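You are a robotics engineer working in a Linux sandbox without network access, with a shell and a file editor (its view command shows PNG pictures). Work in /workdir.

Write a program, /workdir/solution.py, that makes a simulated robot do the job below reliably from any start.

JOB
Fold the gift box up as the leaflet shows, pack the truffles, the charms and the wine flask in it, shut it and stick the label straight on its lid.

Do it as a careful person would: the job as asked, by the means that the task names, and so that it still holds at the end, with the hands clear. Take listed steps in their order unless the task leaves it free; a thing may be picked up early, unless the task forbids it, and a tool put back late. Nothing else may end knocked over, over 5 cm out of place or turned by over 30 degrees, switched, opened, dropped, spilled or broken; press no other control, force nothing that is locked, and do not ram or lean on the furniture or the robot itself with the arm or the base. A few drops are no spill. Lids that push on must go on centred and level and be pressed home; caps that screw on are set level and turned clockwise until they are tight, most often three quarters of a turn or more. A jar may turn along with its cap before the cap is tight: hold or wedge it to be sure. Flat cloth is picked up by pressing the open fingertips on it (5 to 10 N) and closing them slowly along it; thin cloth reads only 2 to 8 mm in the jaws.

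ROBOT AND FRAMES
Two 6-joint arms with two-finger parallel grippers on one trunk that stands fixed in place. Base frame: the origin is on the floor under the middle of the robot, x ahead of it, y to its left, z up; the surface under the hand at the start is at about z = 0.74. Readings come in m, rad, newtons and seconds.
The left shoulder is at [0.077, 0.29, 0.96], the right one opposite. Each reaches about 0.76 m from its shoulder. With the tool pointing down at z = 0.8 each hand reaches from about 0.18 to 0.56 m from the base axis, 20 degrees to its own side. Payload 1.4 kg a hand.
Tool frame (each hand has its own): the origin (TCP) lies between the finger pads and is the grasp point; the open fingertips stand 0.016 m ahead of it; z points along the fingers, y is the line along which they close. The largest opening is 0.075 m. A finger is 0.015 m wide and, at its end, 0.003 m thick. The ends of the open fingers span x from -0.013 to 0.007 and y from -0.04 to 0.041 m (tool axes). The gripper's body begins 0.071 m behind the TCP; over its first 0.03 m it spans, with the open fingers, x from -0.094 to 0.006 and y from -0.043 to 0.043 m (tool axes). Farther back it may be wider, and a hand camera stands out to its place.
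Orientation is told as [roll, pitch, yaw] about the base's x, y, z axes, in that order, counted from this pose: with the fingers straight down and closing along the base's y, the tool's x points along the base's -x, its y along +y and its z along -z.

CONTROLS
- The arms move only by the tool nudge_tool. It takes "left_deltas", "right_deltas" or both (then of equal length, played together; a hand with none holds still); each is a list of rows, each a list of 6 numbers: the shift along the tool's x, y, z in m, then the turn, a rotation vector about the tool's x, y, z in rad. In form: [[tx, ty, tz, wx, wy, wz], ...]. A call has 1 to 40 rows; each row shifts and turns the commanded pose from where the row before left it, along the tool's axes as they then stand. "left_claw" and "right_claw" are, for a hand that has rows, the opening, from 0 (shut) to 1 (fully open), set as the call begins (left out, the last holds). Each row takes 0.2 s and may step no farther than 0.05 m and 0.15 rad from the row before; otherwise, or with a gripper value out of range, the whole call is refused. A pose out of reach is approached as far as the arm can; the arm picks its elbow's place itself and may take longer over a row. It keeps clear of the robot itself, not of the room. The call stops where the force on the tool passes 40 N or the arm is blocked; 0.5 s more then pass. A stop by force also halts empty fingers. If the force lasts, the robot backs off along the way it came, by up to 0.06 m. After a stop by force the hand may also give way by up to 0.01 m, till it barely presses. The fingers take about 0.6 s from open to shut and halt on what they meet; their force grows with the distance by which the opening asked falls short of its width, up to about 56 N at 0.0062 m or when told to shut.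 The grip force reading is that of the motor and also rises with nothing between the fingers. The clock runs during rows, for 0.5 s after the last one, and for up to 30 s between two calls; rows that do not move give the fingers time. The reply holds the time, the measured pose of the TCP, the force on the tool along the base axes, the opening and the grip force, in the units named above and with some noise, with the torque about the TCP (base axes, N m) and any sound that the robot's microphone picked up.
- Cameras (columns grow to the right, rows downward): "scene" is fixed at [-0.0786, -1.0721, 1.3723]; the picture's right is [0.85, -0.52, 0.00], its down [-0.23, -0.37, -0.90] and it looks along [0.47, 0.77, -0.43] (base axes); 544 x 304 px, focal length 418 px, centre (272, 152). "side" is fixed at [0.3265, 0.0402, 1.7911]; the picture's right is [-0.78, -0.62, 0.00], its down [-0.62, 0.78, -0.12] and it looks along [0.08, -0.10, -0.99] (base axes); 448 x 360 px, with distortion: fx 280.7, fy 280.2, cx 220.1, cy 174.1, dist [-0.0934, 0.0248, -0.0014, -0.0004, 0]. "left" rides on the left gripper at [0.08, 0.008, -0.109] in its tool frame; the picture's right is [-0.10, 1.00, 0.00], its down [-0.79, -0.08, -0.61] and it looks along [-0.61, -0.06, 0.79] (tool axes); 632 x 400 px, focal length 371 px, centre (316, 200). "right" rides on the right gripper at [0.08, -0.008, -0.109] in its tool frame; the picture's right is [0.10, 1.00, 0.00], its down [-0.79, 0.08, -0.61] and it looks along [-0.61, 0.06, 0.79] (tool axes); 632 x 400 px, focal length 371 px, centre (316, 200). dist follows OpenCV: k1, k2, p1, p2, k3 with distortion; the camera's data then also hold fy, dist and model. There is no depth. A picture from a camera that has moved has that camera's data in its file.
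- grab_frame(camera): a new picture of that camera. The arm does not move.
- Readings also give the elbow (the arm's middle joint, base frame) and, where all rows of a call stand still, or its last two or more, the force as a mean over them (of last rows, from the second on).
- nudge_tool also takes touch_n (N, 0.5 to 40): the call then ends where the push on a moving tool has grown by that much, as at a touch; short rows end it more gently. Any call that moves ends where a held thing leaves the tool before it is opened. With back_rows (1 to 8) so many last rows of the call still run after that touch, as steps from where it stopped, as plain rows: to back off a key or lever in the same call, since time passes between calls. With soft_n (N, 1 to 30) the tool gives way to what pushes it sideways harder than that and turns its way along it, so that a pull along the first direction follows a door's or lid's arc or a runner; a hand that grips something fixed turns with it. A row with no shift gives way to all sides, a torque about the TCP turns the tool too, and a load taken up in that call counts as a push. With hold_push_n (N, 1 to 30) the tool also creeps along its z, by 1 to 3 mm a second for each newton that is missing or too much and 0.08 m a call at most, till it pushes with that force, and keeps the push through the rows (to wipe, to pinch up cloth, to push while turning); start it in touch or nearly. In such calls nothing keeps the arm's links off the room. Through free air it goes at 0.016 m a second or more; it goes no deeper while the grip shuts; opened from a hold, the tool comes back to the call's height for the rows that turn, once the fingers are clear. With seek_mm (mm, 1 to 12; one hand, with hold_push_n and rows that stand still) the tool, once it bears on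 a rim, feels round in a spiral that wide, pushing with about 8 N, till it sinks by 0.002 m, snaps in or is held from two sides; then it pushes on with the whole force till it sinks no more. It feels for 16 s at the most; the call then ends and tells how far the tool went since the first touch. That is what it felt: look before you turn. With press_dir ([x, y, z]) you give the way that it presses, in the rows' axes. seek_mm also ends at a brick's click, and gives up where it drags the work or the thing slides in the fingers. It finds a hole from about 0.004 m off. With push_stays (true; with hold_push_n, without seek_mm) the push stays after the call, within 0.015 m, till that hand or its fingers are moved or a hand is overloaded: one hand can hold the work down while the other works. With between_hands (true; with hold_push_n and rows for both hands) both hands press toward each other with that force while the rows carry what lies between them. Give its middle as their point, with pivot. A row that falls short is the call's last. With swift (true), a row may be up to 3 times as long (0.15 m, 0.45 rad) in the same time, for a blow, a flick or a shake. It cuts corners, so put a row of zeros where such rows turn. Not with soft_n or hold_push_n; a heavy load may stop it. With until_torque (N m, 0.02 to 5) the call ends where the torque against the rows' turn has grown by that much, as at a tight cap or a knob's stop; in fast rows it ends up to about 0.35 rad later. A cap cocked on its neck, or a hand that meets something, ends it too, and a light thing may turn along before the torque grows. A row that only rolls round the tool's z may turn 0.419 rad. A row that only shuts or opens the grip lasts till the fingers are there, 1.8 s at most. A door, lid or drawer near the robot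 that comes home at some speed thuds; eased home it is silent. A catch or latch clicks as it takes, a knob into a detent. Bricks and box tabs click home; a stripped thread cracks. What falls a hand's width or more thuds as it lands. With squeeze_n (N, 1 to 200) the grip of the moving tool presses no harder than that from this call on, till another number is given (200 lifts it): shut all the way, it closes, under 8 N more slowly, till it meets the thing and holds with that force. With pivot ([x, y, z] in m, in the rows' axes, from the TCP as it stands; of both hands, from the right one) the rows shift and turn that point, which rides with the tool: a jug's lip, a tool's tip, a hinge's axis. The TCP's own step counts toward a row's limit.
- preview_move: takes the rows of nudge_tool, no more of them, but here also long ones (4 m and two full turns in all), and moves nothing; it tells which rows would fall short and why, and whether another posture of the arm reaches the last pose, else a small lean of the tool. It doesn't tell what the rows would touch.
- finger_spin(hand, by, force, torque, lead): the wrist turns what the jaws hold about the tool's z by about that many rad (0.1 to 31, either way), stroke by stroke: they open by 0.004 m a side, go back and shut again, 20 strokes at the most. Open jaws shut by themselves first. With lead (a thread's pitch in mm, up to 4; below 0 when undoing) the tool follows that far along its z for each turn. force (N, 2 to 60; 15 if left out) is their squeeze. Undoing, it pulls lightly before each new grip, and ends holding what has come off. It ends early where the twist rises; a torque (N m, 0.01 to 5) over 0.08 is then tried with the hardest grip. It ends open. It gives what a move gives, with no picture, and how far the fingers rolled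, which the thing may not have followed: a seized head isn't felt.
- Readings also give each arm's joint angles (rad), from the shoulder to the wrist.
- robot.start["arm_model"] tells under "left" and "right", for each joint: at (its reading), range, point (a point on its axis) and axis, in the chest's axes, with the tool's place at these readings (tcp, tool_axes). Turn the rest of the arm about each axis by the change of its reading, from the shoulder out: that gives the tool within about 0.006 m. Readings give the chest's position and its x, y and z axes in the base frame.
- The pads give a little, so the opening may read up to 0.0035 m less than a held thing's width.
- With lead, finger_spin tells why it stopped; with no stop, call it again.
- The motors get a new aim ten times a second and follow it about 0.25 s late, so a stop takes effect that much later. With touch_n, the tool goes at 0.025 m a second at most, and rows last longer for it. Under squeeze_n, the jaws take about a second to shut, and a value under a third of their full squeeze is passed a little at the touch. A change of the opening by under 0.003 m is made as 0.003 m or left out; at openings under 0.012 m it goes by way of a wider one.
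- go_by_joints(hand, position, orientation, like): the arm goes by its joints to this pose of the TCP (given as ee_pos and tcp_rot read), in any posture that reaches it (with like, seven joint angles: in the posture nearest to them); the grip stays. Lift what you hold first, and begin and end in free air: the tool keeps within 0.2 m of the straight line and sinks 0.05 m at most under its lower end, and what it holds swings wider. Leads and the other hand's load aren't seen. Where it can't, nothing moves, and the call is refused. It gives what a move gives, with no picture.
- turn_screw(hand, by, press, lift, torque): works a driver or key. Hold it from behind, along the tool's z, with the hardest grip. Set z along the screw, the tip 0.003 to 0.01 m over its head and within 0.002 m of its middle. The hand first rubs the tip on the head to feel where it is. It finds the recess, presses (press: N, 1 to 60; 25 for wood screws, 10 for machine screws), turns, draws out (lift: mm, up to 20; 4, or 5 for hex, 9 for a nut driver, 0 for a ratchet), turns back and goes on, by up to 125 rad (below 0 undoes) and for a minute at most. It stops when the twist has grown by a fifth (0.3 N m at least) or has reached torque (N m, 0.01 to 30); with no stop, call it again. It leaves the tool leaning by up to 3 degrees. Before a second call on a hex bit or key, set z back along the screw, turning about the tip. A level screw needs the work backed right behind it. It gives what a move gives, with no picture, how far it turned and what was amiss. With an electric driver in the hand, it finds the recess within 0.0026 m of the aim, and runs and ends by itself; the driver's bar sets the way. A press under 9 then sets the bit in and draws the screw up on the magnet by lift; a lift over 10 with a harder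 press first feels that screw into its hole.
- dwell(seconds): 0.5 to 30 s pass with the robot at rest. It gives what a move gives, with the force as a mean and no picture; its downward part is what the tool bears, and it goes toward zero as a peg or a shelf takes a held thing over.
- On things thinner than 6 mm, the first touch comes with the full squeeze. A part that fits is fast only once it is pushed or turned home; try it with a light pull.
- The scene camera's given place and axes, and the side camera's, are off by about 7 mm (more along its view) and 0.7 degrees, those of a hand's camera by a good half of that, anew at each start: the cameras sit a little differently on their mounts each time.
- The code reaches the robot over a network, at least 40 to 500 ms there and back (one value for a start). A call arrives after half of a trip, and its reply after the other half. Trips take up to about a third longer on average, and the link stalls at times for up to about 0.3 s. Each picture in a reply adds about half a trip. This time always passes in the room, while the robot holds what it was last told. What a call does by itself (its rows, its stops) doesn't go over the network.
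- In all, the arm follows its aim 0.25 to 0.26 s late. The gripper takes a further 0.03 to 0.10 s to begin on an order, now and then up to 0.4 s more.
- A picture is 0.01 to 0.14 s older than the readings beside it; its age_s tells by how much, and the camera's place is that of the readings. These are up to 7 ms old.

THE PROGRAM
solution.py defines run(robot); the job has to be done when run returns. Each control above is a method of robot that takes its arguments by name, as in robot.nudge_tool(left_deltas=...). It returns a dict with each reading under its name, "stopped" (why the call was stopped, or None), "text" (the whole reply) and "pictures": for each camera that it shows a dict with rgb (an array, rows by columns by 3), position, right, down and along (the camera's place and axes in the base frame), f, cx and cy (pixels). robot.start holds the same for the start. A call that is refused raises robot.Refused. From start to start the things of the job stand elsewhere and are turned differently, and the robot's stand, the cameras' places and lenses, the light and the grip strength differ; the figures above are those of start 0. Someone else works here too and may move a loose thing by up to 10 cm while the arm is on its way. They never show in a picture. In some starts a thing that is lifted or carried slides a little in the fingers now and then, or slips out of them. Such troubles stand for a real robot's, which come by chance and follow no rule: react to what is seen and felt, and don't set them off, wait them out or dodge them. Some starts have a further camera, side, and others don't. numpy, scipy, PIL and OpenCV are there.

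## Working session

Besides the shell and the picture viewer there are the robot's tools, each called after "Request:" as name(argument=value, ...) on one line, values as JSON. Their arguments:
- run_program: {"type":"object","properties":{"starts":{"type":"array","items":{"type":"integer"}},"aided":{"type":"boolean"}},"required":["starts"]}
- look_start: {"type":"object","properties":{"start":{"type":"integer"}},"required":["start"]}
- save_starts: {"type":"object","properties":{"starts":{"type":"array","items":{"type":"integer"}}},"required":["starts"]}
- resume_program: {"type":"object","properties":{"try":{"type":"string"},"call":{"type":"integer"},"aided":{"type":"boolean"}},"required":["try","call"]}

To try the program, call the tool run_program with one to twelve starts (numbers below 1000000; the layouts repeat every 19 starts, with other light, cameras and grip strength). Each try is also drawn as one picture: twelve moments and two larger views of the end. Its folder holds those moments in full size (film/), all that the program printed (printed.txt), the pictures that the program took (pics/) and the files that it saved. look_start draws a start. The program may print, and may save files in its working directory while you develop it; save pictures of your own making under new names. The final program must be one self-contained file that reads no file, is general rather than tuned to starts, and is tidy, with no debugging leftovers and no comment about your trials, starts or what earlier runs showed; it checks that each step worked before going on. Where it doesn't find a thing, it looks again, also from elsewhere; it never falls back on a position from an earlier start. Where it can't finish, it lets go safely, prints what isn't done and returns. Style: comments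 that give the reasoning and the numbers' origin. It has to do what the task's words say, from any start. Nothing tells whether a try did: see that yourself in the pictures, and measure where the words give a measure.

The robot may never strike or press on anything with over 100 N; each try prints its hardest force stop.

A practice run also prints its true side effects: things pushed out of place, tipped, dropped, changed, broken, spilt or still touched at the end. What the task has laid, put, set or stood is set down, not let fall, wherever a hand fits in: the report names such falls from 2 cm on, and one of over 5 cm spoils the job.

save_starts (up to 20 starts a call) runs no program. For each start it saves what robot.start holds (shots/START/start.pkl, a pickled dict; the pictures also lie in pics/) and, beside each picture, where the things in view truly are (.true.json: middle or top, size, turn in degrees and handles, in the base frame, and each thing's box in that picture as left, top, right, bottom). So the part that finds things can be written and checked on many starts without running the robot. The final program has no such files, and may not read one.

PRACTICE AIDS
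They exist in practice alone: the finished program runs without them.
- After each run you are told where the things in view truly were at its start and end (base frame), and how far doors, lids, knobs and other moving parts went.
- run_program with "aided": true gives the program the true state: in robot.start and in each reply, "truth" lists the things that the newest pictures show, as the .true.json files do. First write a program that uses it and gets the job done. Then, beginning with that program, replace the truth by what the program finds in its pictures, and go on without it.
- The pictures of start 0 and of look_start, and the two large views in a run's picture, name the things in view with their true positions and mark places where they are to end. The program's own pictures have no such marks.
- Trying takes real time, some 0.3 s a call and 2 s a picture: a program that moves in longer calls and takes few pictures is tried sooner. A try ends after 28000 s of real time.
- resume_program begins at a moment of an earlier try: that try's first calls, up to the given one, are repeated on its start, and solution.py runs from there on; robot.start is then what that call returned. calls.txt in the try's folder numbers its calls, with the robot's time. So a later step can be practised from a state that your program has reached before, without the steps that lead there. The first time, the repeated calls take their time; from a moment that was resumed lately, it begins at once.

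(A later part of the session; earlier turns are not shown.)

```bash
cd /workdir && cat src/e_fold.py
```

```text
# ---------------------------------------------------------------- folding floor and walls

# The creases are stiff, and spring back by half of their turn or by some 60 degrees,
# whichever is less. So each is bent well past its place, with the box held against it.

def on_panel(name, angles, X, Y, gap=0.0):
    """A point of the flat blank, `gap` outside the folded panel, and the panel's inward normal."""
    T = panel_poses(angles)[name]
    return apply(T, (X, Y, -gap)), T[:3, 2]


def front_grip(s, out=30, Y=62, z=35, tilt=0):
    """The jaws on the front wall; the wrist leans `out` to leave room for the other arm."""
    R = expm([0, np.radians(tilt), 0]) @ attitude(-90 * s, 0, out * s)
    return Way(R, (-56.5 + z * sind(tilt), Y * s, z * cosd(tilt)), step=15)


def wall_grip(s, out=0):
    """The jaws deep on a rolled side wall; the wrist leans away from the upright lid."""
    return Way(attitude(0, -13, out * s), (-25, 90 * s, 10), step=15)


def lid_grip(back):
    """The right jaws on the lid's far corner, from the side; they can't lean back with it."""
    T = panel_poses({"back": back, "lid": 2})["lid"]
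    return Way(expm([0, np.radians(min(88 - back, 8)), 0]) @ attitude(90, 0, -52), apply(T, (222, -62, 1.3)), step=15)


LOOSE = {"back": 9, "lid": 4}           # how far they stray, till the side walls hold them


class Folder(Worker):
    """Folds the blank into an open box."""

    def attempt(self, what, step, *arguments, tries=3):
        """Runs a step, which checks its own result, till it has worked."""
        for _ in range(tries):
            try:
                return step(*arguments)
            except Trouble as trouble:
                why = trouble
                for s in NAME:
                    if s in self.holds:
                        self.hold(s, 8)
                    elif self.arm[s].way.p[2] < TABLE_Z + 160:
                        self.withdraw(s)
        raise Trouble("%s: %s" % (what, why))

    def check(self, side, crease, expected, least, creases=None, spot=NEAR):
        """Looks whether a crease has stayed bent."""
        self.box.angles[crease] = expected
        views = self.look(side, {crease: 7, **(creases or {})}, spot)
        self.box.measure(views, crease, np.arange(-100, 31, 5))
        if self.box.angles[crease] < least:
            raise Trouble("the crease has not stayed bent")

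    # ------------------------------------------------------------ holding the box

    def take(self, side, way, approach, opening, push):
        self.go(side, approach + [way], opening)
        self.go(side, [way.but(rest=3)], 0)
        self.holds[side] = self.box.frame, way
        self.hold(side, push)

    def hold(self, side, push):
        """Presses the held box on the table, where friction keeps it in place."""
        self.go(side, [self.holds[side][1].but(force=(0, 0, -push), rest=1)])

    def take_front(self, side, way, push):
        self.take(side, way, [way.but((-5, 15 * side, 35), 65, step=40), way.but(back=50)], 28, push)

    def take_wall(self, side, push):
        way = wall_grip(side)
        self.take(side, way, [way.but(back=85, step=40, rest=2)], 34, push)

    def let_go(self, side):
        way = self.holds[side][1]
        self.hold(side, 0)
        back = (95 - way.p[2]) / -way.R[2, 2] if way.p[2] < 95 else 90
        self.go(side, [way.but(rest=2), way.but(back=back)], 27)
        del self.holds[side]

    def carry(self, side, preferred, work, push):
        """Slides the held box to a place that suits `work`, near `preferred` = (x, y, yaw)."""
        place, (frame, way) = self.find_place(preferred, work), self.holds[side]
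        beside = (0, -150 * side, 0)
        if np.linalg.norm(apply(place, beside) - apply(self.box.frame, beside)) > 30:
            self.park(-side)
        self.holds[side] = place @ inv(self.box.frame) @ frame, way
        self.box.frame = place
        self.go(side, [way.but((0, 0, 2)), way.but(force=(0, 0, -push), rest=2)])

    # ------------------------------------------------------------ the front and back walls

    def make_room(self, s):
        """Pushes the blank away from the robot, if the shelf bars hand s from its front edge.

        Gives whether it had to.
        """

        def barred(frame, spare):
            # The hand's hulls are 16 mm too generous on this side.
            way = Way(attitude(-90 * s, -17), (-134, 48 * s, 0), (0, -20 * s, 16))
            return self.arm[s].shortfall([way], frame, 0, 40) > 16 - spare

        start, yaw = self.box.frame, yaw_of(self.box.frame)
        if not barred(start, 3):
            return False
        # Askew, the blank is shorter from front to back.
        for turned in yaw - s * np.arange(0, 30, 3):
            goals = [planar(start[0, 3] + dx, start[1, 3], turned) for dx in range(0, 160, 4)]
            goal = next((goal for goal in goals if not barred(goal, 8)), start)
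            if apply(goal, self.box.outline["tuck"])[:, 0].max() < self.room[1]:
                break
        # A fingertip in each of two opposite corners between ear and flap steers it fully.

        def corner(h, gap, z, squeeze=0.0, step=40):
            inward = np.array([h * s, -h, 0])
            return Way(attitude(-90 * h, 4), (-61.5 * h * s, 147 * h, z) - gap * inward,
                       force=squeeze * inward - (0, 0, 2.5 * (z == 0)), step=step)

        self.both({h: [corner(h, 14, 110), corner(h, 14, 20)] for h in NAME}, {h: 0 for h in NAME})
        for h in NAME:
            self.touch(h, corner(h, 0, 0).R, corner(h, 14, 0).p[:2], force=7)
        paths = {h: [corner(h, 14, 0).within(start), corner(h, 0, 0, 3, 5).within(start)] for h in NAME}
        for t in np.linspace(0, 1, 7)[1:]:
            frame = planar(*((1 - t) * start + t * goal)[:2, 3], (1 - t) * yaw + t * yaw_of(goal))
            for h in NAME:
                paths[h].append(corner(h, 0, 0, 3, 8).within(frame))
        self.both(paths, frame=BASE)
        self.box.frame = goal
        self.both({h: [corner(h, 0, 0, 3).but(rest=3), corner(h, 6, 1, step=5), corner(h, 10, 15, step=7),
                       corner(h, 14, 110)] for h in NAME})
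        return True

    def lift_front(self):
        """Raises the front wall off the table and takes it in the jaws; gives that hand.

        Nothing fits under the flat card. So one hand pins the floor while a fingertip of the
        other bears on the wall's cut edge and lifts it by friction, till it slips off near
        30 degrees. The wall then stays high enough for the fingertip to get under it.
        """
        for k in range(3):
            s = LEFT if yaw_of(self.box.frame) < 0 else RIGHT
            self.park(-s)
            self.look(s, {"front": 5}, (-60, 150, 110))
            if k:       # the last push fell short, so the leaflet may be in the way
                self.room[1] = apply(self.box.frame, self.box.outline["tuck"])[:, 0].max()
            if not self.make_room(s):
                break
        lean, pad, Y = attitude(50 * s, 11, -37 * s), (0, -20 * s, 16), 48 * s

        def pin(push, against=0.0):
            return Way(lean, (-3, 12 * s, 1.5), lowest(lean), (-against, 0, -push))

        def beside(tilt, X, z, force=(0, 0, 0), step=40):
            return Way(attitude(-90 * s, -tilt), (X, Y, z), pad, force, step)

        def lifting(angle, tilt, push, up=0.0, under=0.0):
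            X = -56.5 - 71 * cosd(angle) + under * np.tan(np.radians(tilt))
            return beside(tilt, X, 71 * sind(angle) - under, (push, 0, up))

        self.both({-s: [pin(0).but((3, -82 * s, 120)), pin(0).but((0, 0, 18))],
                   s: [beside(4, -136, 100).but((0, 40 * s, 0)), beside(4, -136, 20)]}, {-s: 0, s: 40})
        self.touch(-s, lean, pin(0).p[:2], 1.5, lowest(lean))
        self.both({-s: [pin(21)], s: [beside(4, -135, 15)]})
        self.touch(s, attitude(-90 * s, -4), (-135, Y), 0, pad, 7)
        self.go(s, [beside(4, -135, 0, (0, 0, -4)), beside(4, -125, 0, (3, 0, -4), 4).but(rest=1)])
        # The crease takes up to 4.5 N at the edge, and the friction there is 0.5: hence 9 N.
        self.both({s: [beside(4, -127.5, 0, (push, 0, -3)) for push in (4.5, 6, 7.5, 9)],
                   -s: [pin(21, against) for against in (2.3, 3.5, 4.7, 5.9)]})
        self.go(s, [lifting(angle, 4 + angle / 3, 9, min(angle / 4, 2)) for angle in range(3, 28, 3)])
        self.both({s: [lifting(27, 15, 4), lifting(24, 16, 0, 0, -3), beside(17, -134, 25),
                       beside(17, -134, 4, step=9)], -s: [pin(17, 3), pin(17)]})
        self.touch(s, attitude(-90 * s, -17), (-133, Y), 0, pad, 6)
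        self.both({s: [lifting(4, 17, push, 0, 4) for push in (1, 3, 5, 6)],
                   -s: [pin(17, against) for against in (1, 2, 3, 4)]})
        self.go(s, [lifting(angle, 17, 6, 2, 4) for angle in (8, 12, 17, 22, 27)])
        self.both({s: [lifting(angle, 18, push, 1, under) for angle, push, under in
                       ((33, 5.5, 4), (40, 5, 5), (47, 4, 8), (54, 3.5, 13), (62, 3, 22))],
                   -s: [pin(17, against) for against in (4, 3, 3, 2, 2)]})
        way = front_grip(s, tilt=-18)
        self.both({s: [way.but(step=8, rest=1)], -s: [pin(12)]}, {s: 20})
        self.go(s, [way.but(rest=3)], 0)
        self.go(-s, [pin(0), pin(0).but((13, -82 * s, 100))])
        self.holds[s] = self.box.frame, way
        try:
            self.check(-s, "front", 72, 50)
        except Trouble:
            self.let_go(s)
            raise
        return s

    def flip(self):
        """Creases the back wall, which is too stiff to lift by friction with the lid on it.

        The left hand pins it, and the right swings the floor up and over it by the front wall.
        """
        lean = attitude(-90, 20, 40)
        pin = Way(lean, (112, 82, 1.5), lowest(lean))

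        def swung(angle, inward, onward):
            radial, tangent = np.array([-cosd(angle), 0, sind(angle)]), np.array([sind(angle), 0, cosd(angle)])
            way = front_grip(RIGHT, tilt=min(angle / 3 - 5, 8))
            return way.but((113, 0, 0) + 113 * radial, force=onward * tangent - inward * radial, step=12)

        self.go(LEFT, [pin.but((5, 48, 90)), pin.but((0, 0, 14))], 0)
        self.touch(LEFT, lean, pin.p[:2], 1.5, pin.point)
        self.go(LEFT, [pin.but(force=(0, 0, -19))])
        # The two creases take 5 N at the front wall. The inward force keeps the hinge on the table.
        self.go(RIGHT, [swung(angle, min(angle / 7, 10), min(3 + angle / 16, 7.5)) for angle in range(6, 103, 6)])
        for onward in (7.5, 10, 12.5, 15):
            self.go(RIGHT, [swung(102, 10, onward).but(rest=3)])
            if apply(inv(self.frame(RIGHT)) @ self.arm[RIGHT].true(), TIP)[0] > swung(102, 0, 0).p[0]:
                break
        # From here on the floor presses the crease on the table, and the pin is in its way.
        self.go(RIGHT, [swung(105, 14, 7)])
        self.go(LEFT, [pin.but((38, 58, 70)), Way(attitude(-45, -10, 20), (130, 270, 190), pin.point)])
        self.go(RIGHT, [swung(angle, 14 - (angle - 110) / 5, 5) for angle in range(110, 147, 6)])
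        self.wait(5)
        self.go(RIGHT, [swung(angle, 3 * (angle > 60), -1) for angle in range(130, -1, -10)])
        self.hold(RIGHT, 10)
        self.box.angles["lid"] = 3
        self.check(LEFT, "back", 62, 45, LOOSE)

    def overfold_front(self, top):
        """Bends the front wall right over, to `top` degrees.

        Twisting it, the right hand soon meets the back wall. So it opens wide, and the left goes
        on with a finger laid across the wall's edge: pressed straight down, the box stays put.
        """

        def across(angle, push=0.0, above=0.0, step=5):
            edge = on_panel("front", {"front": angle}, -127.5, 80, 0)[0]
            return Way(attitude(-90, -52), edge + (0, 0, above), (0, -5.5, 2), (0, 0, -push), step)

        twist = [front_grip(RIGHT, 30 + tilt / 6, tilt=tilt).but(force=(0, 0, -6)) for tilt in (0, 12, 24, 34)]
        self.go(RIGHT, twist)
        self.go(LEFT, [across(124, 0, 60, 40).but((0, 70, 0)), across(124, 0, 35, 25), across(124, 0, 8, 12),
                       across(124, 6)], 0)
        self.both({RIGHT: [twist[-1].but(force=(0, 0, 0), rest=3)], LEFT: [across(127, 8)]}, {RIGHT: OPENING})
        self.go(LEFT, [across(134, 8), across(141, 9), across(top, 11).but(rest=2)])
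        self.wait(3)
        self.go(LEFT, [across(138, 6), across(124, 4)])
        self.go(RIGHT, [twist[-1].but(rest=4)], 0)
        self.go(LEFT, [across(124, 0, 8), across(124, 0, 35, 15), across(124, 0, 60, 30).but((0, 70, 0))])
        self.go(RIGHT, twist[::-1])

    def set_front(self):
        """Creases the front wall so that it stays upright by itself."""
        grip, ears = front_grip(RIGHT), [("front ear", s) for s in NAME]
        for top in (148, 152, 156):
            self.overfold_front(top)
            self.go(RIGHT, [grip.but(rest=3)], 36)
            # The side flaps have bent the ears back a little.
            self.box.angles.update(dict.fromkeys(ears, -7), front=84)
            self.look(LEFT, {**LOOSE, "front": 6, **dict.fromkeys(ears, 6)})
            rest, self.box.angles["front"] = self.box.angles["front"], 90
            self.go(RIGHT, [grip.but(rest=3)], 0)
            self.hold(RIGHT, 8)
            if rest > 81:
                return
        raise Trouble("the front wall springs back too far")

    def take_lid(self):
        """The right hand changes over to the lid, and so holds the back wall upright.

        If that leant back, its ear's corner would keep the side wall from closing.
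        """
        self.take_front(LEFT, front_grip(LEFT, 28, 54, 46, -2), 8)     # high, over the folded ear
        self.let_go(RIGHT)
        self.look(RIGHT, LOOSE)
        leaning = lid_grip(self.box.angles["back"] + self.box.angles["lid"] / 2)
        self.take(RIGHT, lid_grip(86), [leaning.but((-60, 0, 0), 95, step=40), leaning.but(back=90, step=30), leaning], 70, 9)
        self.let_go(LEFT)
        self.box.angles.update(back=86, lid=2, front=88)
        self.look(LEFT, {"back": 4, "lid": 4, "front": 3, ("outer", LEFT): 4})
        frame, way = self.holds[RIGHT]
        self.holds[RIGHT] = frame, way.but((2.5 * np.clip(self.box.angles["back"] - 86, -5, 5), 0, 0))
        self.hold(RIGHT, 10)

    # ------------------------------------------------------------ the ears

    def fold_back_ear(self, s, top):
        """Pushes the ear round from behind."""
        ear, rest = ("back ear", s), self.box.angles["back"]

        def at(wall, angle, yaw, lean_x, lean_y, push=0.0, gap=4):
            p, normal = on_panel(ear, {"back": wall if s == LEFT else min(wall, rest + 4), ear: angle}, 83, 128 * s, gap)
            return Way(attitude(yaw * s, lean_x, lean_y * s), p, force=push * normal, step=7)

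        # The hand lies low, so that its body passes under the lid's wing.
        behind = at(rest, 0, 10, 0, 55, gap=17)
        self.go(s, [behind.but((-10, 80 * s, 70), step=40), behind.but((0, 30 * s, 16), step=20), behind], 0)
        # Till the left side wall holds it, the push draws the back wall up as well.
        self.go(s, [at(rest + 10, 0, 10, 0, 56, 1), at(90, 0, 12, -3, 57, 2), at(90, 30, 25, -12, 54, 3),
                    at(90, 60, 42, -21, 47, 2), at(90, 90, 55, -26, 40, 2), at(88, 115, 60, -28, 38, 2),
                    at(84, top, 60, -29, 37, 2)])
        self.wait(3)
        clear = at(90, 85, 55, -26, 40, gap=12)
        self.go(s, [at(88, 110, 60, -28, 38), clear, clear.but((-10, 70 * s, 70), step=20)])
        self.check(s, ear, top - 62, 55, LOOSE)

    def fold_front_ear(self, s):
        ear = "front ear", s

        def at(angle, yaw, lean_x, lean_y, push=0.0, gap=4):
            p, normal = on_panel(ear, {"front": min(self.box.angles["front"] + 3, 90), ear: angle}, -98.5, 126 * s, gap)
            return Way(attitude(yaw * s, lean_x, lean_y * s), p, force=push * normal, step=8)

        before = at(min(self.box.angles.get(ear, 0), 0), -70, -10, 25, gap=15)
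        self.go(s, [before.but((0, 50 * s, 90), step=40), before.but(step=15)], 0)
        self.go(s, [at(0, -70, -10, 25, 2), at(22, -65, -12, 25, 3), at(45, -60, -14, 25, 3),
                    at(68, -55, -12, 27, 2), at(90, -50, -10, 30, 2), at(115, -50, -8, 33, 2),
                    at(144, -50, -8, 38, 2)])
        self.wait(3)
        clear = at(85, -50, -10, 30, gap=12)
        self.go(s, [at(110, -50, -8, 33), clear, clear.but((0, 50 * s, 80), step=20)])
        self.check(s, ear, 80, 55, LOOSE)

    # ------------------------------------------------------------ the side walls

    def raise_flap(self, s):
        """The holding hand tips the box, so that the other can fork the flap and crease it."""
        grip = self.holds[-s][1]
        lift = (1, 0, 16) if s == LEFT else (0, 0, 1)

        def fork(Y, z, lean=48, force=(0, 0, 0), step=12):
            return Way(attitude(0, 0, lean * s), (-15, Y * s, z), (0, 32.5 * s, 16), force, step)

        def at(angle, radius, lean, push=0.0):
            return fork(93.4 + radius * cosd(angle) + 1.5 * sind(angle),
                        1.5 + radius * sind(angle) - 1.5 * cosd(angle), lean,
                        (0, -s * push * sind(angle), push * cosd(angle)))

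        self.both({-s: [grip.but(lift).within(about((0, -93 * s, 0), (4.8 * s, 0, 0)))],
                   s: [fork(255, 90, step=40)]}, {s: 65})
        self.go(s, [fork(254, 12, step=25), fork(220, 11, step=8)])
        self.both({-s: [grip.but((0, 0, 2)), grip.but(force=(0, 0, -10))],
                   s: [at(7, 125, 48), at(12, 122, 48, 0.5)]})
        # The fork moves in toward the crease: pushed at its end, the flap would bend at the next one.
        self.go(s, [at(20, 112, 48, 1), at(30, 102, 48, 2), at(45, 97, 45, 2), at(60, 95, 38, 2),
                    at(78, 95, 30, 2)])
        self.wait(3)
        self.go(s, [at(55, 97, 40), at(35, 105, 48), at(25, 135, 48), at(22, 165, 48), at(45, 200, 40)])
        self.box.angles.update({("top", s): 4, ("inner", s): 3})
        self.check(s, ("outer", s), 26, 14, {**LOOSE, ("top", s): 7}, FAR)

    def roll_wall(self, s):
        """Stands the outer wall up, and turns the inner wall over it into the box."""
        angles = self.box.angles
        end = on_panel(("inner", s), angles, 0, 240 * s)[0]
        under = min(22, np.degrees(np.arctan2(end[2], abs(end[1]) - 93.4)) - 8)

        def stick(angle, radius, lean, push=0.0):
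            normal = np.array([0, -s * sind(angle), cosd(angle)])
            p = (-36, s * (93.4 + radius * cosd(angle)), 1.5 + radius * sind(angle))
            return Way(attitude(0, -10, lean * s), p - 5 * normal, force=push * normal, step=12)

        def over(angle, radius, lean, push=3.0):
            normal = np.array([0, -s * sind(angle), cosd(angle)])
            p = (-34, s * (90 + radius * cosd(angle)), 72 + radius * sind(angle))
            return Way(attitude(0, -11, lean * s), p - 3 * normal, (0, -39 * s, 16), push * normal, 10)

        self.go(s, [stick(45, 200, 40).but(step=40), stick(under - 2, 170, 40), stick(under, 128, 40)], 0)
        self.go(s, [stick(45, 126, 40, 1), stick(60, 124, 36, 1.5), stick(75, 122, 28, 1.5),
                    stick(90, 120, 22, 2), over(100, 50, 20, 0).but((0, 2 * s, 0))])
        # Opened, the inner finger goes on with the flap while the outer one stays outside the box.
        self.go(s, [over(100, 50, 20, 0).but(rest=2)], OPENING)
        self.go(s, [over(110, 45, 20), over(130, 42, 18), over(150, 42, 15), over(170, 42, 12),
                    over(190, 48, 8), over(210, 54, 4)])

    def pinch_wall(self, s):
        """Presses the two layers together, which also grips the ears between them."""
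        grip = wall_grip(s).but((0, 0, 28))
        for width, out in ((55, 5), (40, 3), (25, 1)):      # leaning out, it clears the other arm
            self.go(s, [wall_grip(s, out).but((0, s * (5 - width / 2), 28), rest=1)], width)
        self.go(s, [grip.but((0, -2 * s, 0), rest=3)], 0)
        self.holds[s] = self.box.frame, grip
        self.box.angles.update({(name, s): 90 for name in ("outer", "top", "inner", "front ear", "back ear")})
        self.hold(s, 6)

    def lock_wall(self, s):
        """Slides down the pinched wall, which draws the tabs into the floor till they click."""
        (frame, high), grip, clicks = self.holds[s], wall_grip(s), self.clicks
        z = high.p[2]
        for k in range(3):
            if k or self.arm[s].width > 10.5:   # two layers and an ear read 9 mm
                # The tabs have stuck on the floor short of their slots. A low pinch shifts them.
                self.go(s, [grip.but((0, -3 * s, z - 10), rest=2), grip.but((0, -7 * s, 0), step=8)], 36)
                self.go(s, [grip.but((0, -2 * s, 0), rest=5)], 0, squeeze_n=200)
                self.go(s, [grip.but(rest=2), high.but(step=10)], 20)
            # The pads slide under twice their squeeze. Aimed just past them, the hand pushes with 30 N at most.
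            squeeze, z = 16, high.p[2]
            self.go(s, [high.but(rest=4)], 0, squeeze_n=squeeze)
            while self.clicks == clicks and z > 16 and squeeze > 6:
                self.go(s, [grip.but((0, 0, z - 14), force=(0, 0, -21), step=3, rest=2)], 0, squeeze_n=squeeze)
                before, z = z, apply(inv(frame) @ self.arm[s].true(), TIP)[2]
                squeeze -= 2 * (z > before - 1.5)
            self.go(s, [grip.but((0, 0, z - 10))])
            if self.clicks > clicks:
                break
        else:
            raise Trouble("the %s wall's tabs don't click home" % NAME[s])
        self.go(s, [grip.but((0, 0, z - 10), rest=2), grip.but(step=10)], 22, squeeze_n=200)
        self.go(s, [grip.but(rest=3)], 0)
        self.holds[s] = frame, grip

    def seat_wall(self, s):
        """Presses the wall's top down on the ears, which sets the front and back walls square."""
        # Laid across it, the finger bears on the top's inner edge.
        across = Way(attitude(-15 * s, 0, 50 * s), (-36, 85 * s, 75), (0, 5.5 * s, 2), step=4)
        self.go(s, [across.but((-10, 10 * s, 35), step=30), across.but((0, 0, 6), step=12)], 0)
        self.go(s, [across.but((0, 0, -3), force=(0, 0, -18), rest=3)])
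        self.go(s, [across.but((0, 0, 6)), across.but((-10, 10 * s, 35), step=15)])

    # ------------------------------------------------------------ in the leaflet's order

    def raise_walls(self):
        s = self.attempt("raising the front wall", self.lift_front)

        def work(job):
            job.holds[s] = job.holds[s][0], front_grip(s)
            job.hold(s, 6)
            job.box.angles["front"] = 90
            job.look(-s, {"front": 3})
            if s == LEFT:
                job.take_front(RIGHT, front_grip(RIGHT), 6)
                job.let_go(LEFT)
                job.look(LEFT, {"front": 3})
            job.attempt("raising the back wall", job.flip)
            job.set_front()

        self.holds[s] = self.holds[s][0], front_grip(s, tilt=-4)
        self.carry(s, (320, -20, 0), work, 0)
        work(self)

    def fold_left_ears(self):
        def work(job):
            job.look(LEFT, LOOSE)
            job.attempt("folding an ear", job.fold_back_ear, LEFT, 138)
            job.attempt("folding an ear", job.fold_front_ear, LEFT)
            job.attempt("raising the left wall", job.raise_flap, LEFT)

        self.carry(RIGHT, (330, -10, 0), work, 8)
        work(self)

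    def fold_left_side(self):
        def work(job):
            job.look(LEFT, LOOSE)
            job.take_lid()
            job.roll_wall(LEFT)
            job.pinch_wall(LEFT)
            job.lock_wall(LEFT)
            job.let_go(RIGHT)
            job.box.angles.update(back=84, front=87, lid=0)

        self.carry(RIGHT, (330, 0, 0), work, 8)
        work(self)

    def fold_right_side(self):
        def work(job):
            job.look(RIGHT, {"front": 3, "back": 3, "lid": 4})
            job.attempt("folding an ear", job.fold_back_ear, RIGHT, 146)
            job.attempt("folding an ear", job.fold_front_ear, RIGHT)
            job.attempt("raising the right wall", job.raise_flap, RIGHT)
            job.roll_wall(RIGHT)
            job.pinch_wall(RIGHT)
            job.lock_wall(RIGHT)
            for s in NAME:
                job.hold(-s, 8)
                job.let_go(s)
                job.seat_wall(s)
                if s == LEFT:
                    job.take_wall(s, 8)
            job.box.angles.update(front=89, back=89, lid=0)

        self.carry(LEFT, (330, 50, 0), work, 8)
        work(self)
        self.park(RIGHT)
```

```bash
cd /workdir && cat src/d_worker.py
```

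```text
# ---------------------------------------------------------------- eye and hand together

BASE = np.eye(4)
SETTLE = 8          # rows at rest: after a quick move the hand arrives a second after its readings
WALL_BEYOND_TRAY = 185      # the table ends 150 mm or more left of the tray's middle, short of a wall
NEAR, FAR = (-30, 150, 145), (-40, 205, 165)    # places to look from; FAR takes in a whole side flap


class Worker(Rig):
    """Keeps track of where things are, and moves the hands in the box's frame."""

    def __init__(self, robot):
        super().__init__(robot)
        self.box = Thing(PANELS, red_card, CARD, solid=False)
        self.tray = Thing.block((270, 150), grey, (0, 12))
        self.feeder = Thing.block((120, 118), grey, (0, 75))
        self.scene = camera_pose(robot.start["pictures"]["scene"])
        self.screens = []               # hulls that hide parts of the box from the cameras
        self.room = [0.0, 1e3]          # x between which the table is free
        self.holds = {}                 # side: (the box frame that it keeps to, its waypoint)
        for arm in self.arm.values():
            arm.mount = inv(arm.read) @ camera_pose(robot.start["pictures"][arm.name])

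    # ------------------------------------------------------------ moving

    def frame(self, side):
        """A hand that holds the box must not follow each new estimate, or it would drag it."""
        return self.holds[side][0] if side in self.holds else self.box.frame

    def go(self, side, ways, opening=None, frame=None, **options):
        self.both({side: ways}, None if opening is None else {side: opening}, frame, **options)

    def both(self, paths, opening=None, frame=None, **options):
        paths = {s: [way.within(self.frame(s) if frame is None else frame) for way in path]
                 for s, path in paths.items()}
        why = self.play(paths, opening, **options)
        if why:
            raise Trouble(why)

    def wait(self, seconds):
        self.call("dwell", seconds=seconds)

    def park(self, *sides):
        """Out of the other arm's way, over the tray or the feeder."""
        self.both({s: [Way(attitude(-25 * s, 0, 10 * s), (310, 320 * s, TABLE_Z + 170))]
                   for s in sides}, frame=BASE)

    def withdraw(self, side):
        """Draws a free hand back along its fingers and up, from wherever it has got to."""
        self.arm[side].rebase(self.arm[side].told)
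        way = self.arm[side].way.but(back=70, step=15)
        self.play({side: [way, way.but((0, 30 * side, max(0, TABLE_Z + 130 - way.p[2])))]})

    def leaning(self, side, ways, frame):
        """The first of the waypoints that is in reach, with the wrist leant toward the shoulder if need be."""
        for lean, way in itertools.product((0, 5, 10, 15, 20, 27, 35), ways):
            toward = apply(inv(frame), self.arm[side].chain.points[0]) - way.p
            axis = np.cross((0, 0, 1), toward) / np.linalg.norm(toward[:2])
            leant = way.but(R=expm(np.radians(lean) * axis) @ way.R)
            if self.arm[side].reaches([leant], frame):
                return leant
        raise Trouble("a place is out of the %s arm's reach" % NAME[side])

    def touch(self, side, R, xy, height=0.0, point=TIP, force=10.0):
        """Presses on something of known height, and corrects the arm's height by it."""
        arm = self.arm[side]
        for _ in range(5):
            self.go(side, [Way(R, (*xy, height + 4), point, step=12),
                           Way(R, (*xy, height), point, (0, 0, -force), step=4, rest=2)])
            T = arm.true()
            low = apply(T, lowest(T[:3, :3], arm.width))[2] - TABLE_Z
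            push = max(arm.felt[2], 0)
            # The links bend by 0.13 mm a newton, which the motors don't read.
            arm.shift[2] += height - low - 0.13 * push + (push < 4)
            if push >= 4:
                return
        raise Trouble("the fingers don't find the table")

    # ------------------------------------------------------------ looking

    def view(self, side, picture=None, doubt=None, screened=True):
        """A picture from a hand's camera, or with side None from the scene camera."""
        name = NAME.get(side, "scene")
        picture = picture or self.robot.grab_frame(camera=name)["pictures"][name]
        if side is None:
            view = View(picture, self.scene, self.box.frame[:3, 3], doubt or (1.5, 0.2))
            view.hide([SHELF], 3)
        else:
            arm = self.arm[side]
            T = pose(None, -arm.shift) @ arm.true()
            view = View(picture, T @ arm.mount, apply(T, TIP), doubt or (4.0, 0.7))
            view.hide([apply(T, hull) for hull in hand_hulls(arm.width)[:-2]], 6)
        others = [hull for s in NAME if s != side for hull in robot_hulls(self.arm[s])]
        view.hide(others + self.screens * screened, 2 if side is None else 8)
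        return view

    def settle(self, side, way, frame, opening=None):
        """Goes to a waypoint in free air, and comes to rest there for a picture."""
        self.go(side, [way.but(rest=SETTLE)], opening, frame)
        arm = self.arm[side]
        if np.linalg.norm(arm.read[:3, 3] - arm.told[:3, 3]) > 4:       # it has lost count
            arm.rebase(arm.read)

    def aim(self, side, R, target, distance, opening=OPENING):
        """Puts a point of the base frame into the upper half of a hand's picture, above the fingers."""
        point = apply(self.arm[side].mount, (0, -0.24 * distance, distance))
        ways = [Way(turn_z(turn) @ R, target, point) for turn in (0, 20, -20)]
        T = self.leaning(side, ways, BASE).pose()
        self.settle(side, Way(T[:3, :3], apply(T, TIP)), BASE, opening)

    def glance(self, side, screened=True):
        """A view that is trusted, so that what it shows is placed relative to the hand."""
        view = self.view(side, doubt=(2.0, 0.2), screened=screened)
        view.T, view.pivot = pose(None, self.arm[side].shift) @ view.T, view.pivot + self.arm[side].shift
        return view

    def adopt(self, side, view):
        """Takes over what a fit has found of the error in a hand's place."""
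        arm = self.arm[side]
        arm.correct(view.pivot - apply(arm.true(), TIP))

    def look(self, side, creases=None, spot=NEAR):
        """Finds the box anew with a hand's camera, from that hand's side, and the scene camera.

        `creases` = {name: how far its angle may be off}. Gives the two views.
        """
        for k in range(3):
            X, Y, Z = spot
            lean = max(0, 14 - (Y - 150) / 4)       # near the box the other arm needs room
            ways = [Way(attitude(-90 * side, 0, lean * side), (X + ahead, side * (Y + 15 * k), Z + 30 * k))
                    for ahead in (0, 25, 50, 80)]
            self.settle(side, self.leaning(side, ways, self.box.frame), self.box.frame, OPENING)
            views, before = [self.view(side), self.view(None)], copy.copy(self.box)
            if self.match(views, creases or {}, k):
                self.adopt(side, views[0])
                return views
            self.box = before
        raise Trouble("the box isn't seen")

    def match(self, views, creases, lost):
        """Fits the box to the views: first coarsely by area, then finely by its edges."""
        if lost:
            self.box.search(views, 40 if self.holds else 120, 18)
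        for crease, doubt in creases.items():
            if doubt >= 8:
                self.box.measure(views, crease, np.arange(-4 * doubt, 4 * doubt + 1, 4))
        return self.box.fit(views, (8, 3), creases) > 0.7

    # ------------------------------------------------------------ finding the way about

    def calibrate(self):
        """Finds the blank, and from several views of it the errors of joints and cameras."""
        pictures = self.robot.start["pictures"]
        self.box.frame = planar(370, -40, 0)    # the middle of what both hands can reach
        views = [self.view(s, pictures[NAME[s]], (12, 4)) for s in NAME]
        self.box.search(views + [self.view(None, pictures["scene"])], 190, 54, 12)
        self.park(LEFT, RIGHT)
        for _ in range(3):
            scene = self.view(None, doubt=(10, 0.8))
            self.box.search([scene], 110, 30)
            self.box.fit([scene], (30, 10), reaches=(8, 6, 4, 3, 3))
            guess, sights = self.box.frame, []
            for s in NAME:
                self.sight_blank(s, guess, sights)
            enough = all(sum(sight[0] == s for sight in sights) >= 3 for s in NAME)
            if enough and self.solve_offsets(guess, sights) < 5:
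                break
        else:
            raise Trouble("the views of the blank don't agree")
        scene = self.view(None, doubt=(12, 0.8))
        self.box.fit([scene], (0.5, 0.2), reaches=(10, 8, 6, 4, 3, 3))
        self.scene = scene.T

    def sight_blank(self, s, guess, sights):
        """Adds views from one hand: its readings and its camera's pose over the blank."""
        arm, places = self.arm[s], []
        target = (np.clip(guess[0, 3], 330, 400), guess[1, 3] + 40 * s, TABLE_Z)
        for yaw, lean_x, lean_y, distance in ((-45, -15, 0, 320), (0, 0, 25, 300), (-45, 0, 40, 300),
                                              (-90, 0, 25, 270), (-90, -5, 0, 250)):
            self.aim(s, attitude(s * yaw, lean_x, s * lean_y), target, distance)
            view, blank = self.view(s, doubt=(30, 10)), copy.copy(self.box)
            places.append(camera_place(view, arm.mount, arm.width))
            if places[-1] is not None:
                arm.mount[:3, 3] = np.median([p for p in places if p is not None], axis=0)
            for span in (70, 40, 40):
                blank.search([view], span, 12)
                if blank.fit([view], (0.01, 0.01), reaches=(45, 35, 25, 16, 10, 6, 4, 3, 3)) > 0.8:
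                    # Beside the picture's own doubt, sag and play give 1.5 mm and half a degree.
                    doubt = blank.covariance[3:, 3:] + np.diag([1.5] * 3 + [0.5] * 3) ** 2
                    sights.append((s, arm.q, arm.read, inv(blank.frame) @ view.T,
                                   np.linalg.inv(np.linalg.cholesky(doubt))))
                    self.solve_offsets(guess, sights)
                    break
        self.park(s)

    def solve_offsets(self, guess, sights):
        """Sets the joint offsets and the blank's pose that explain the views best.

        Gives the worst miss, in standard deviations.
        """

        def unpack(x):
            offsets = {LEFT: np.radians(x[:6]), RIGHT: np.radians(x[6:12])}
            return offsets, pose(None, (*x[12:14], 0)) @ guess @ pose(turn_z(x[14]))

        def misses(x):
            offsets, blank = unpack(x)
            rows = []
            for s, q, read, camera, weight in sights:
                chain, seen = self.arm[s].chain, blank @ camera @ inv(self.arm[s].mount)
                T = chain.forward(q + offsets[s])[0] @ inv(chain.forward(q)[0]) @ read
                turn = np.degrees(logm(T[:3, :3] @ seen[:3, :3].T))
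                rows.append(weight @ np.r_[apply(T, TIP) - apply(seen, TIP), turn])
            return np.concatenate(rows)

        # Offsets are of a few degrees; the scene camera places the blank within 15 mm.
        prior = np.array([2, 2, 2.5, 3, 2, 4] * 2 + [15, 15, 1.0])
        x = least_squares(lambda x: np.r_[misses(x), x / prior], np.zeros(15)).x
        offsets, self.box.frame = unpack(x)
        for s, arm in self.arm.items():
            arm.offsets = offsets[s]
            arm.rebase(arm.told)
        return np.abs(misses(x)).max()

    def survey(self):
        """Finds the tray and the label feeder, which the folding has to keep clear of."""
        self.tray.frame, self.feeder.frame = planar(400, 290, 0), planar(440, -430, 0)
        for s, thing, yaw in ((LEFT, self.tray, -90), (RIGHT, self.feeder, 0)):
            thing.search([self.view(None)], 170, 36)
            for k in range(4):
                self.aim(s, attitude(yaw), apply(thing.frame, (0, 0, thing.heights[1])), 340)
                thing.frame = planar(*thing.frame[:2, 3], 0)
                views = [self.view(s), self.view(None)]
                thing.search(views, 100 + 30 * k, 42)
                if thing.fit(views[:1], (15, 8)) > 0.6:
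                    break
            else:
                raise Trouble("the tray or the label feeder isn't found")
            self.park(s)
        self.screens = self.feeder.hulls()
        # The table reaches at least as near as the things on it. The leaflet stands at its back.
        x = np.vstack(self.box.hulls())[:, 0]
        self.room = [min(x.min(), np.vstack(self.tray.hulls() + self.screens)[:, 0].min()),
                     max(x.max() + 20, 665)]

    # ------------------------------------------------------------ choosing where to work

    def rehearse(self, work):
        """Plays `work` on a stand-in that only takes notes, in the box's frame.

        Gives each hand's waypoints, and points that the hands will sweep.
        """
        ways, widths, swept = {s: [] for s in NAME}, {s: 40 for s in NAME}, []

        def note(paths, opening=None, frame=None, **_):
            stand_in.clicks += 1
            widths.update(opening or {})
            for s, path in paths.items() if frame is None else ():
                swept.extend(apply(way.pose(), hand_points(widths[s])) for way in path)
                for way in path:
                    if not ways[s] or way.but(step=25).rows_from(ways[s][-1]) > 1:
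                        ways[s].append(way)

        stand_in = copy.copy(self)
        stand_in.box, stand_in.holds, stand_in.both = copy.copy(self.box), dict(self.holds), note
        stand_in.wait = stand_in.touch = stand_in.look = lambda *_, **__: []
        work(stand_in)
        return ways, np.vstack(swept)

    def find_place(self, preferred, work):
        """The box frame nearest to `preferred` = (x, y, yaw) in which `work` can be done."""
        ways, swept = self.rehearse(work)
        outermost = swept[cv2.convexHull(swept[:, :2].astype(np.float32), returnPoints=False)[:, 0]]
        swept = np.unique(4 * np.round(swept[swept[:, 2] < 90] / 4), axis=0)
        card = np.vstack([apply(T, self.box.rim[name][:, 0])
                          for name, T in panel_poses(self.box.angles).items()])
        # The goods stand 25 mm high on the tray, and the label overhangs the feeder by 23.
        blocks = [(self.tray.frame, corners((-135, 135), (-75, 75), (-99, 12))),
                  (self.tray.frame, corners((-112, 112), (-55, 55), (-99, 25))),
                  (self.feeder.frame, corners((-83, 60), (-60, 60), (-99, 76)))]

        def cost(place):
            frame = planar(*place)
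            short = [self.arm[s].shortfall(ways[s], frame, 6, 40) for s in NAME]
            short += [8 - clearance(apply(inv(T) @ frame, np.vstack([swept, card])), block)
                      for T, block in blocks]
            short += [min(self.room[0], 270) - apply(frame, self.box.outline["floor"])[:, 0].min(),
                      apply(frame, card)[:, 0].max() - self.room[1],
                      apply(frame, outermost)[:, 1].max() - self.tray.frame[1, 3] - WALL_BEYOND_TRAY]
            return 10 * np.maximum(short, 0).sum() + np.linalg.norm((place - preferred) * (1, 0.4, 2.5))

        start = np.array([preferred[0] + 15, self.box.frame[1, 3], preferred[2]])
        simplex = start + np.vstack([(0, 0, 0), np.diag([25, 40, 8])])
        return planar(*minimize(cost, start, method="Nelder-Mead", options={
            "initial_simplex": simplex, "xatol": 2, "fatol": 4, "maxfev": 90}).x)
```

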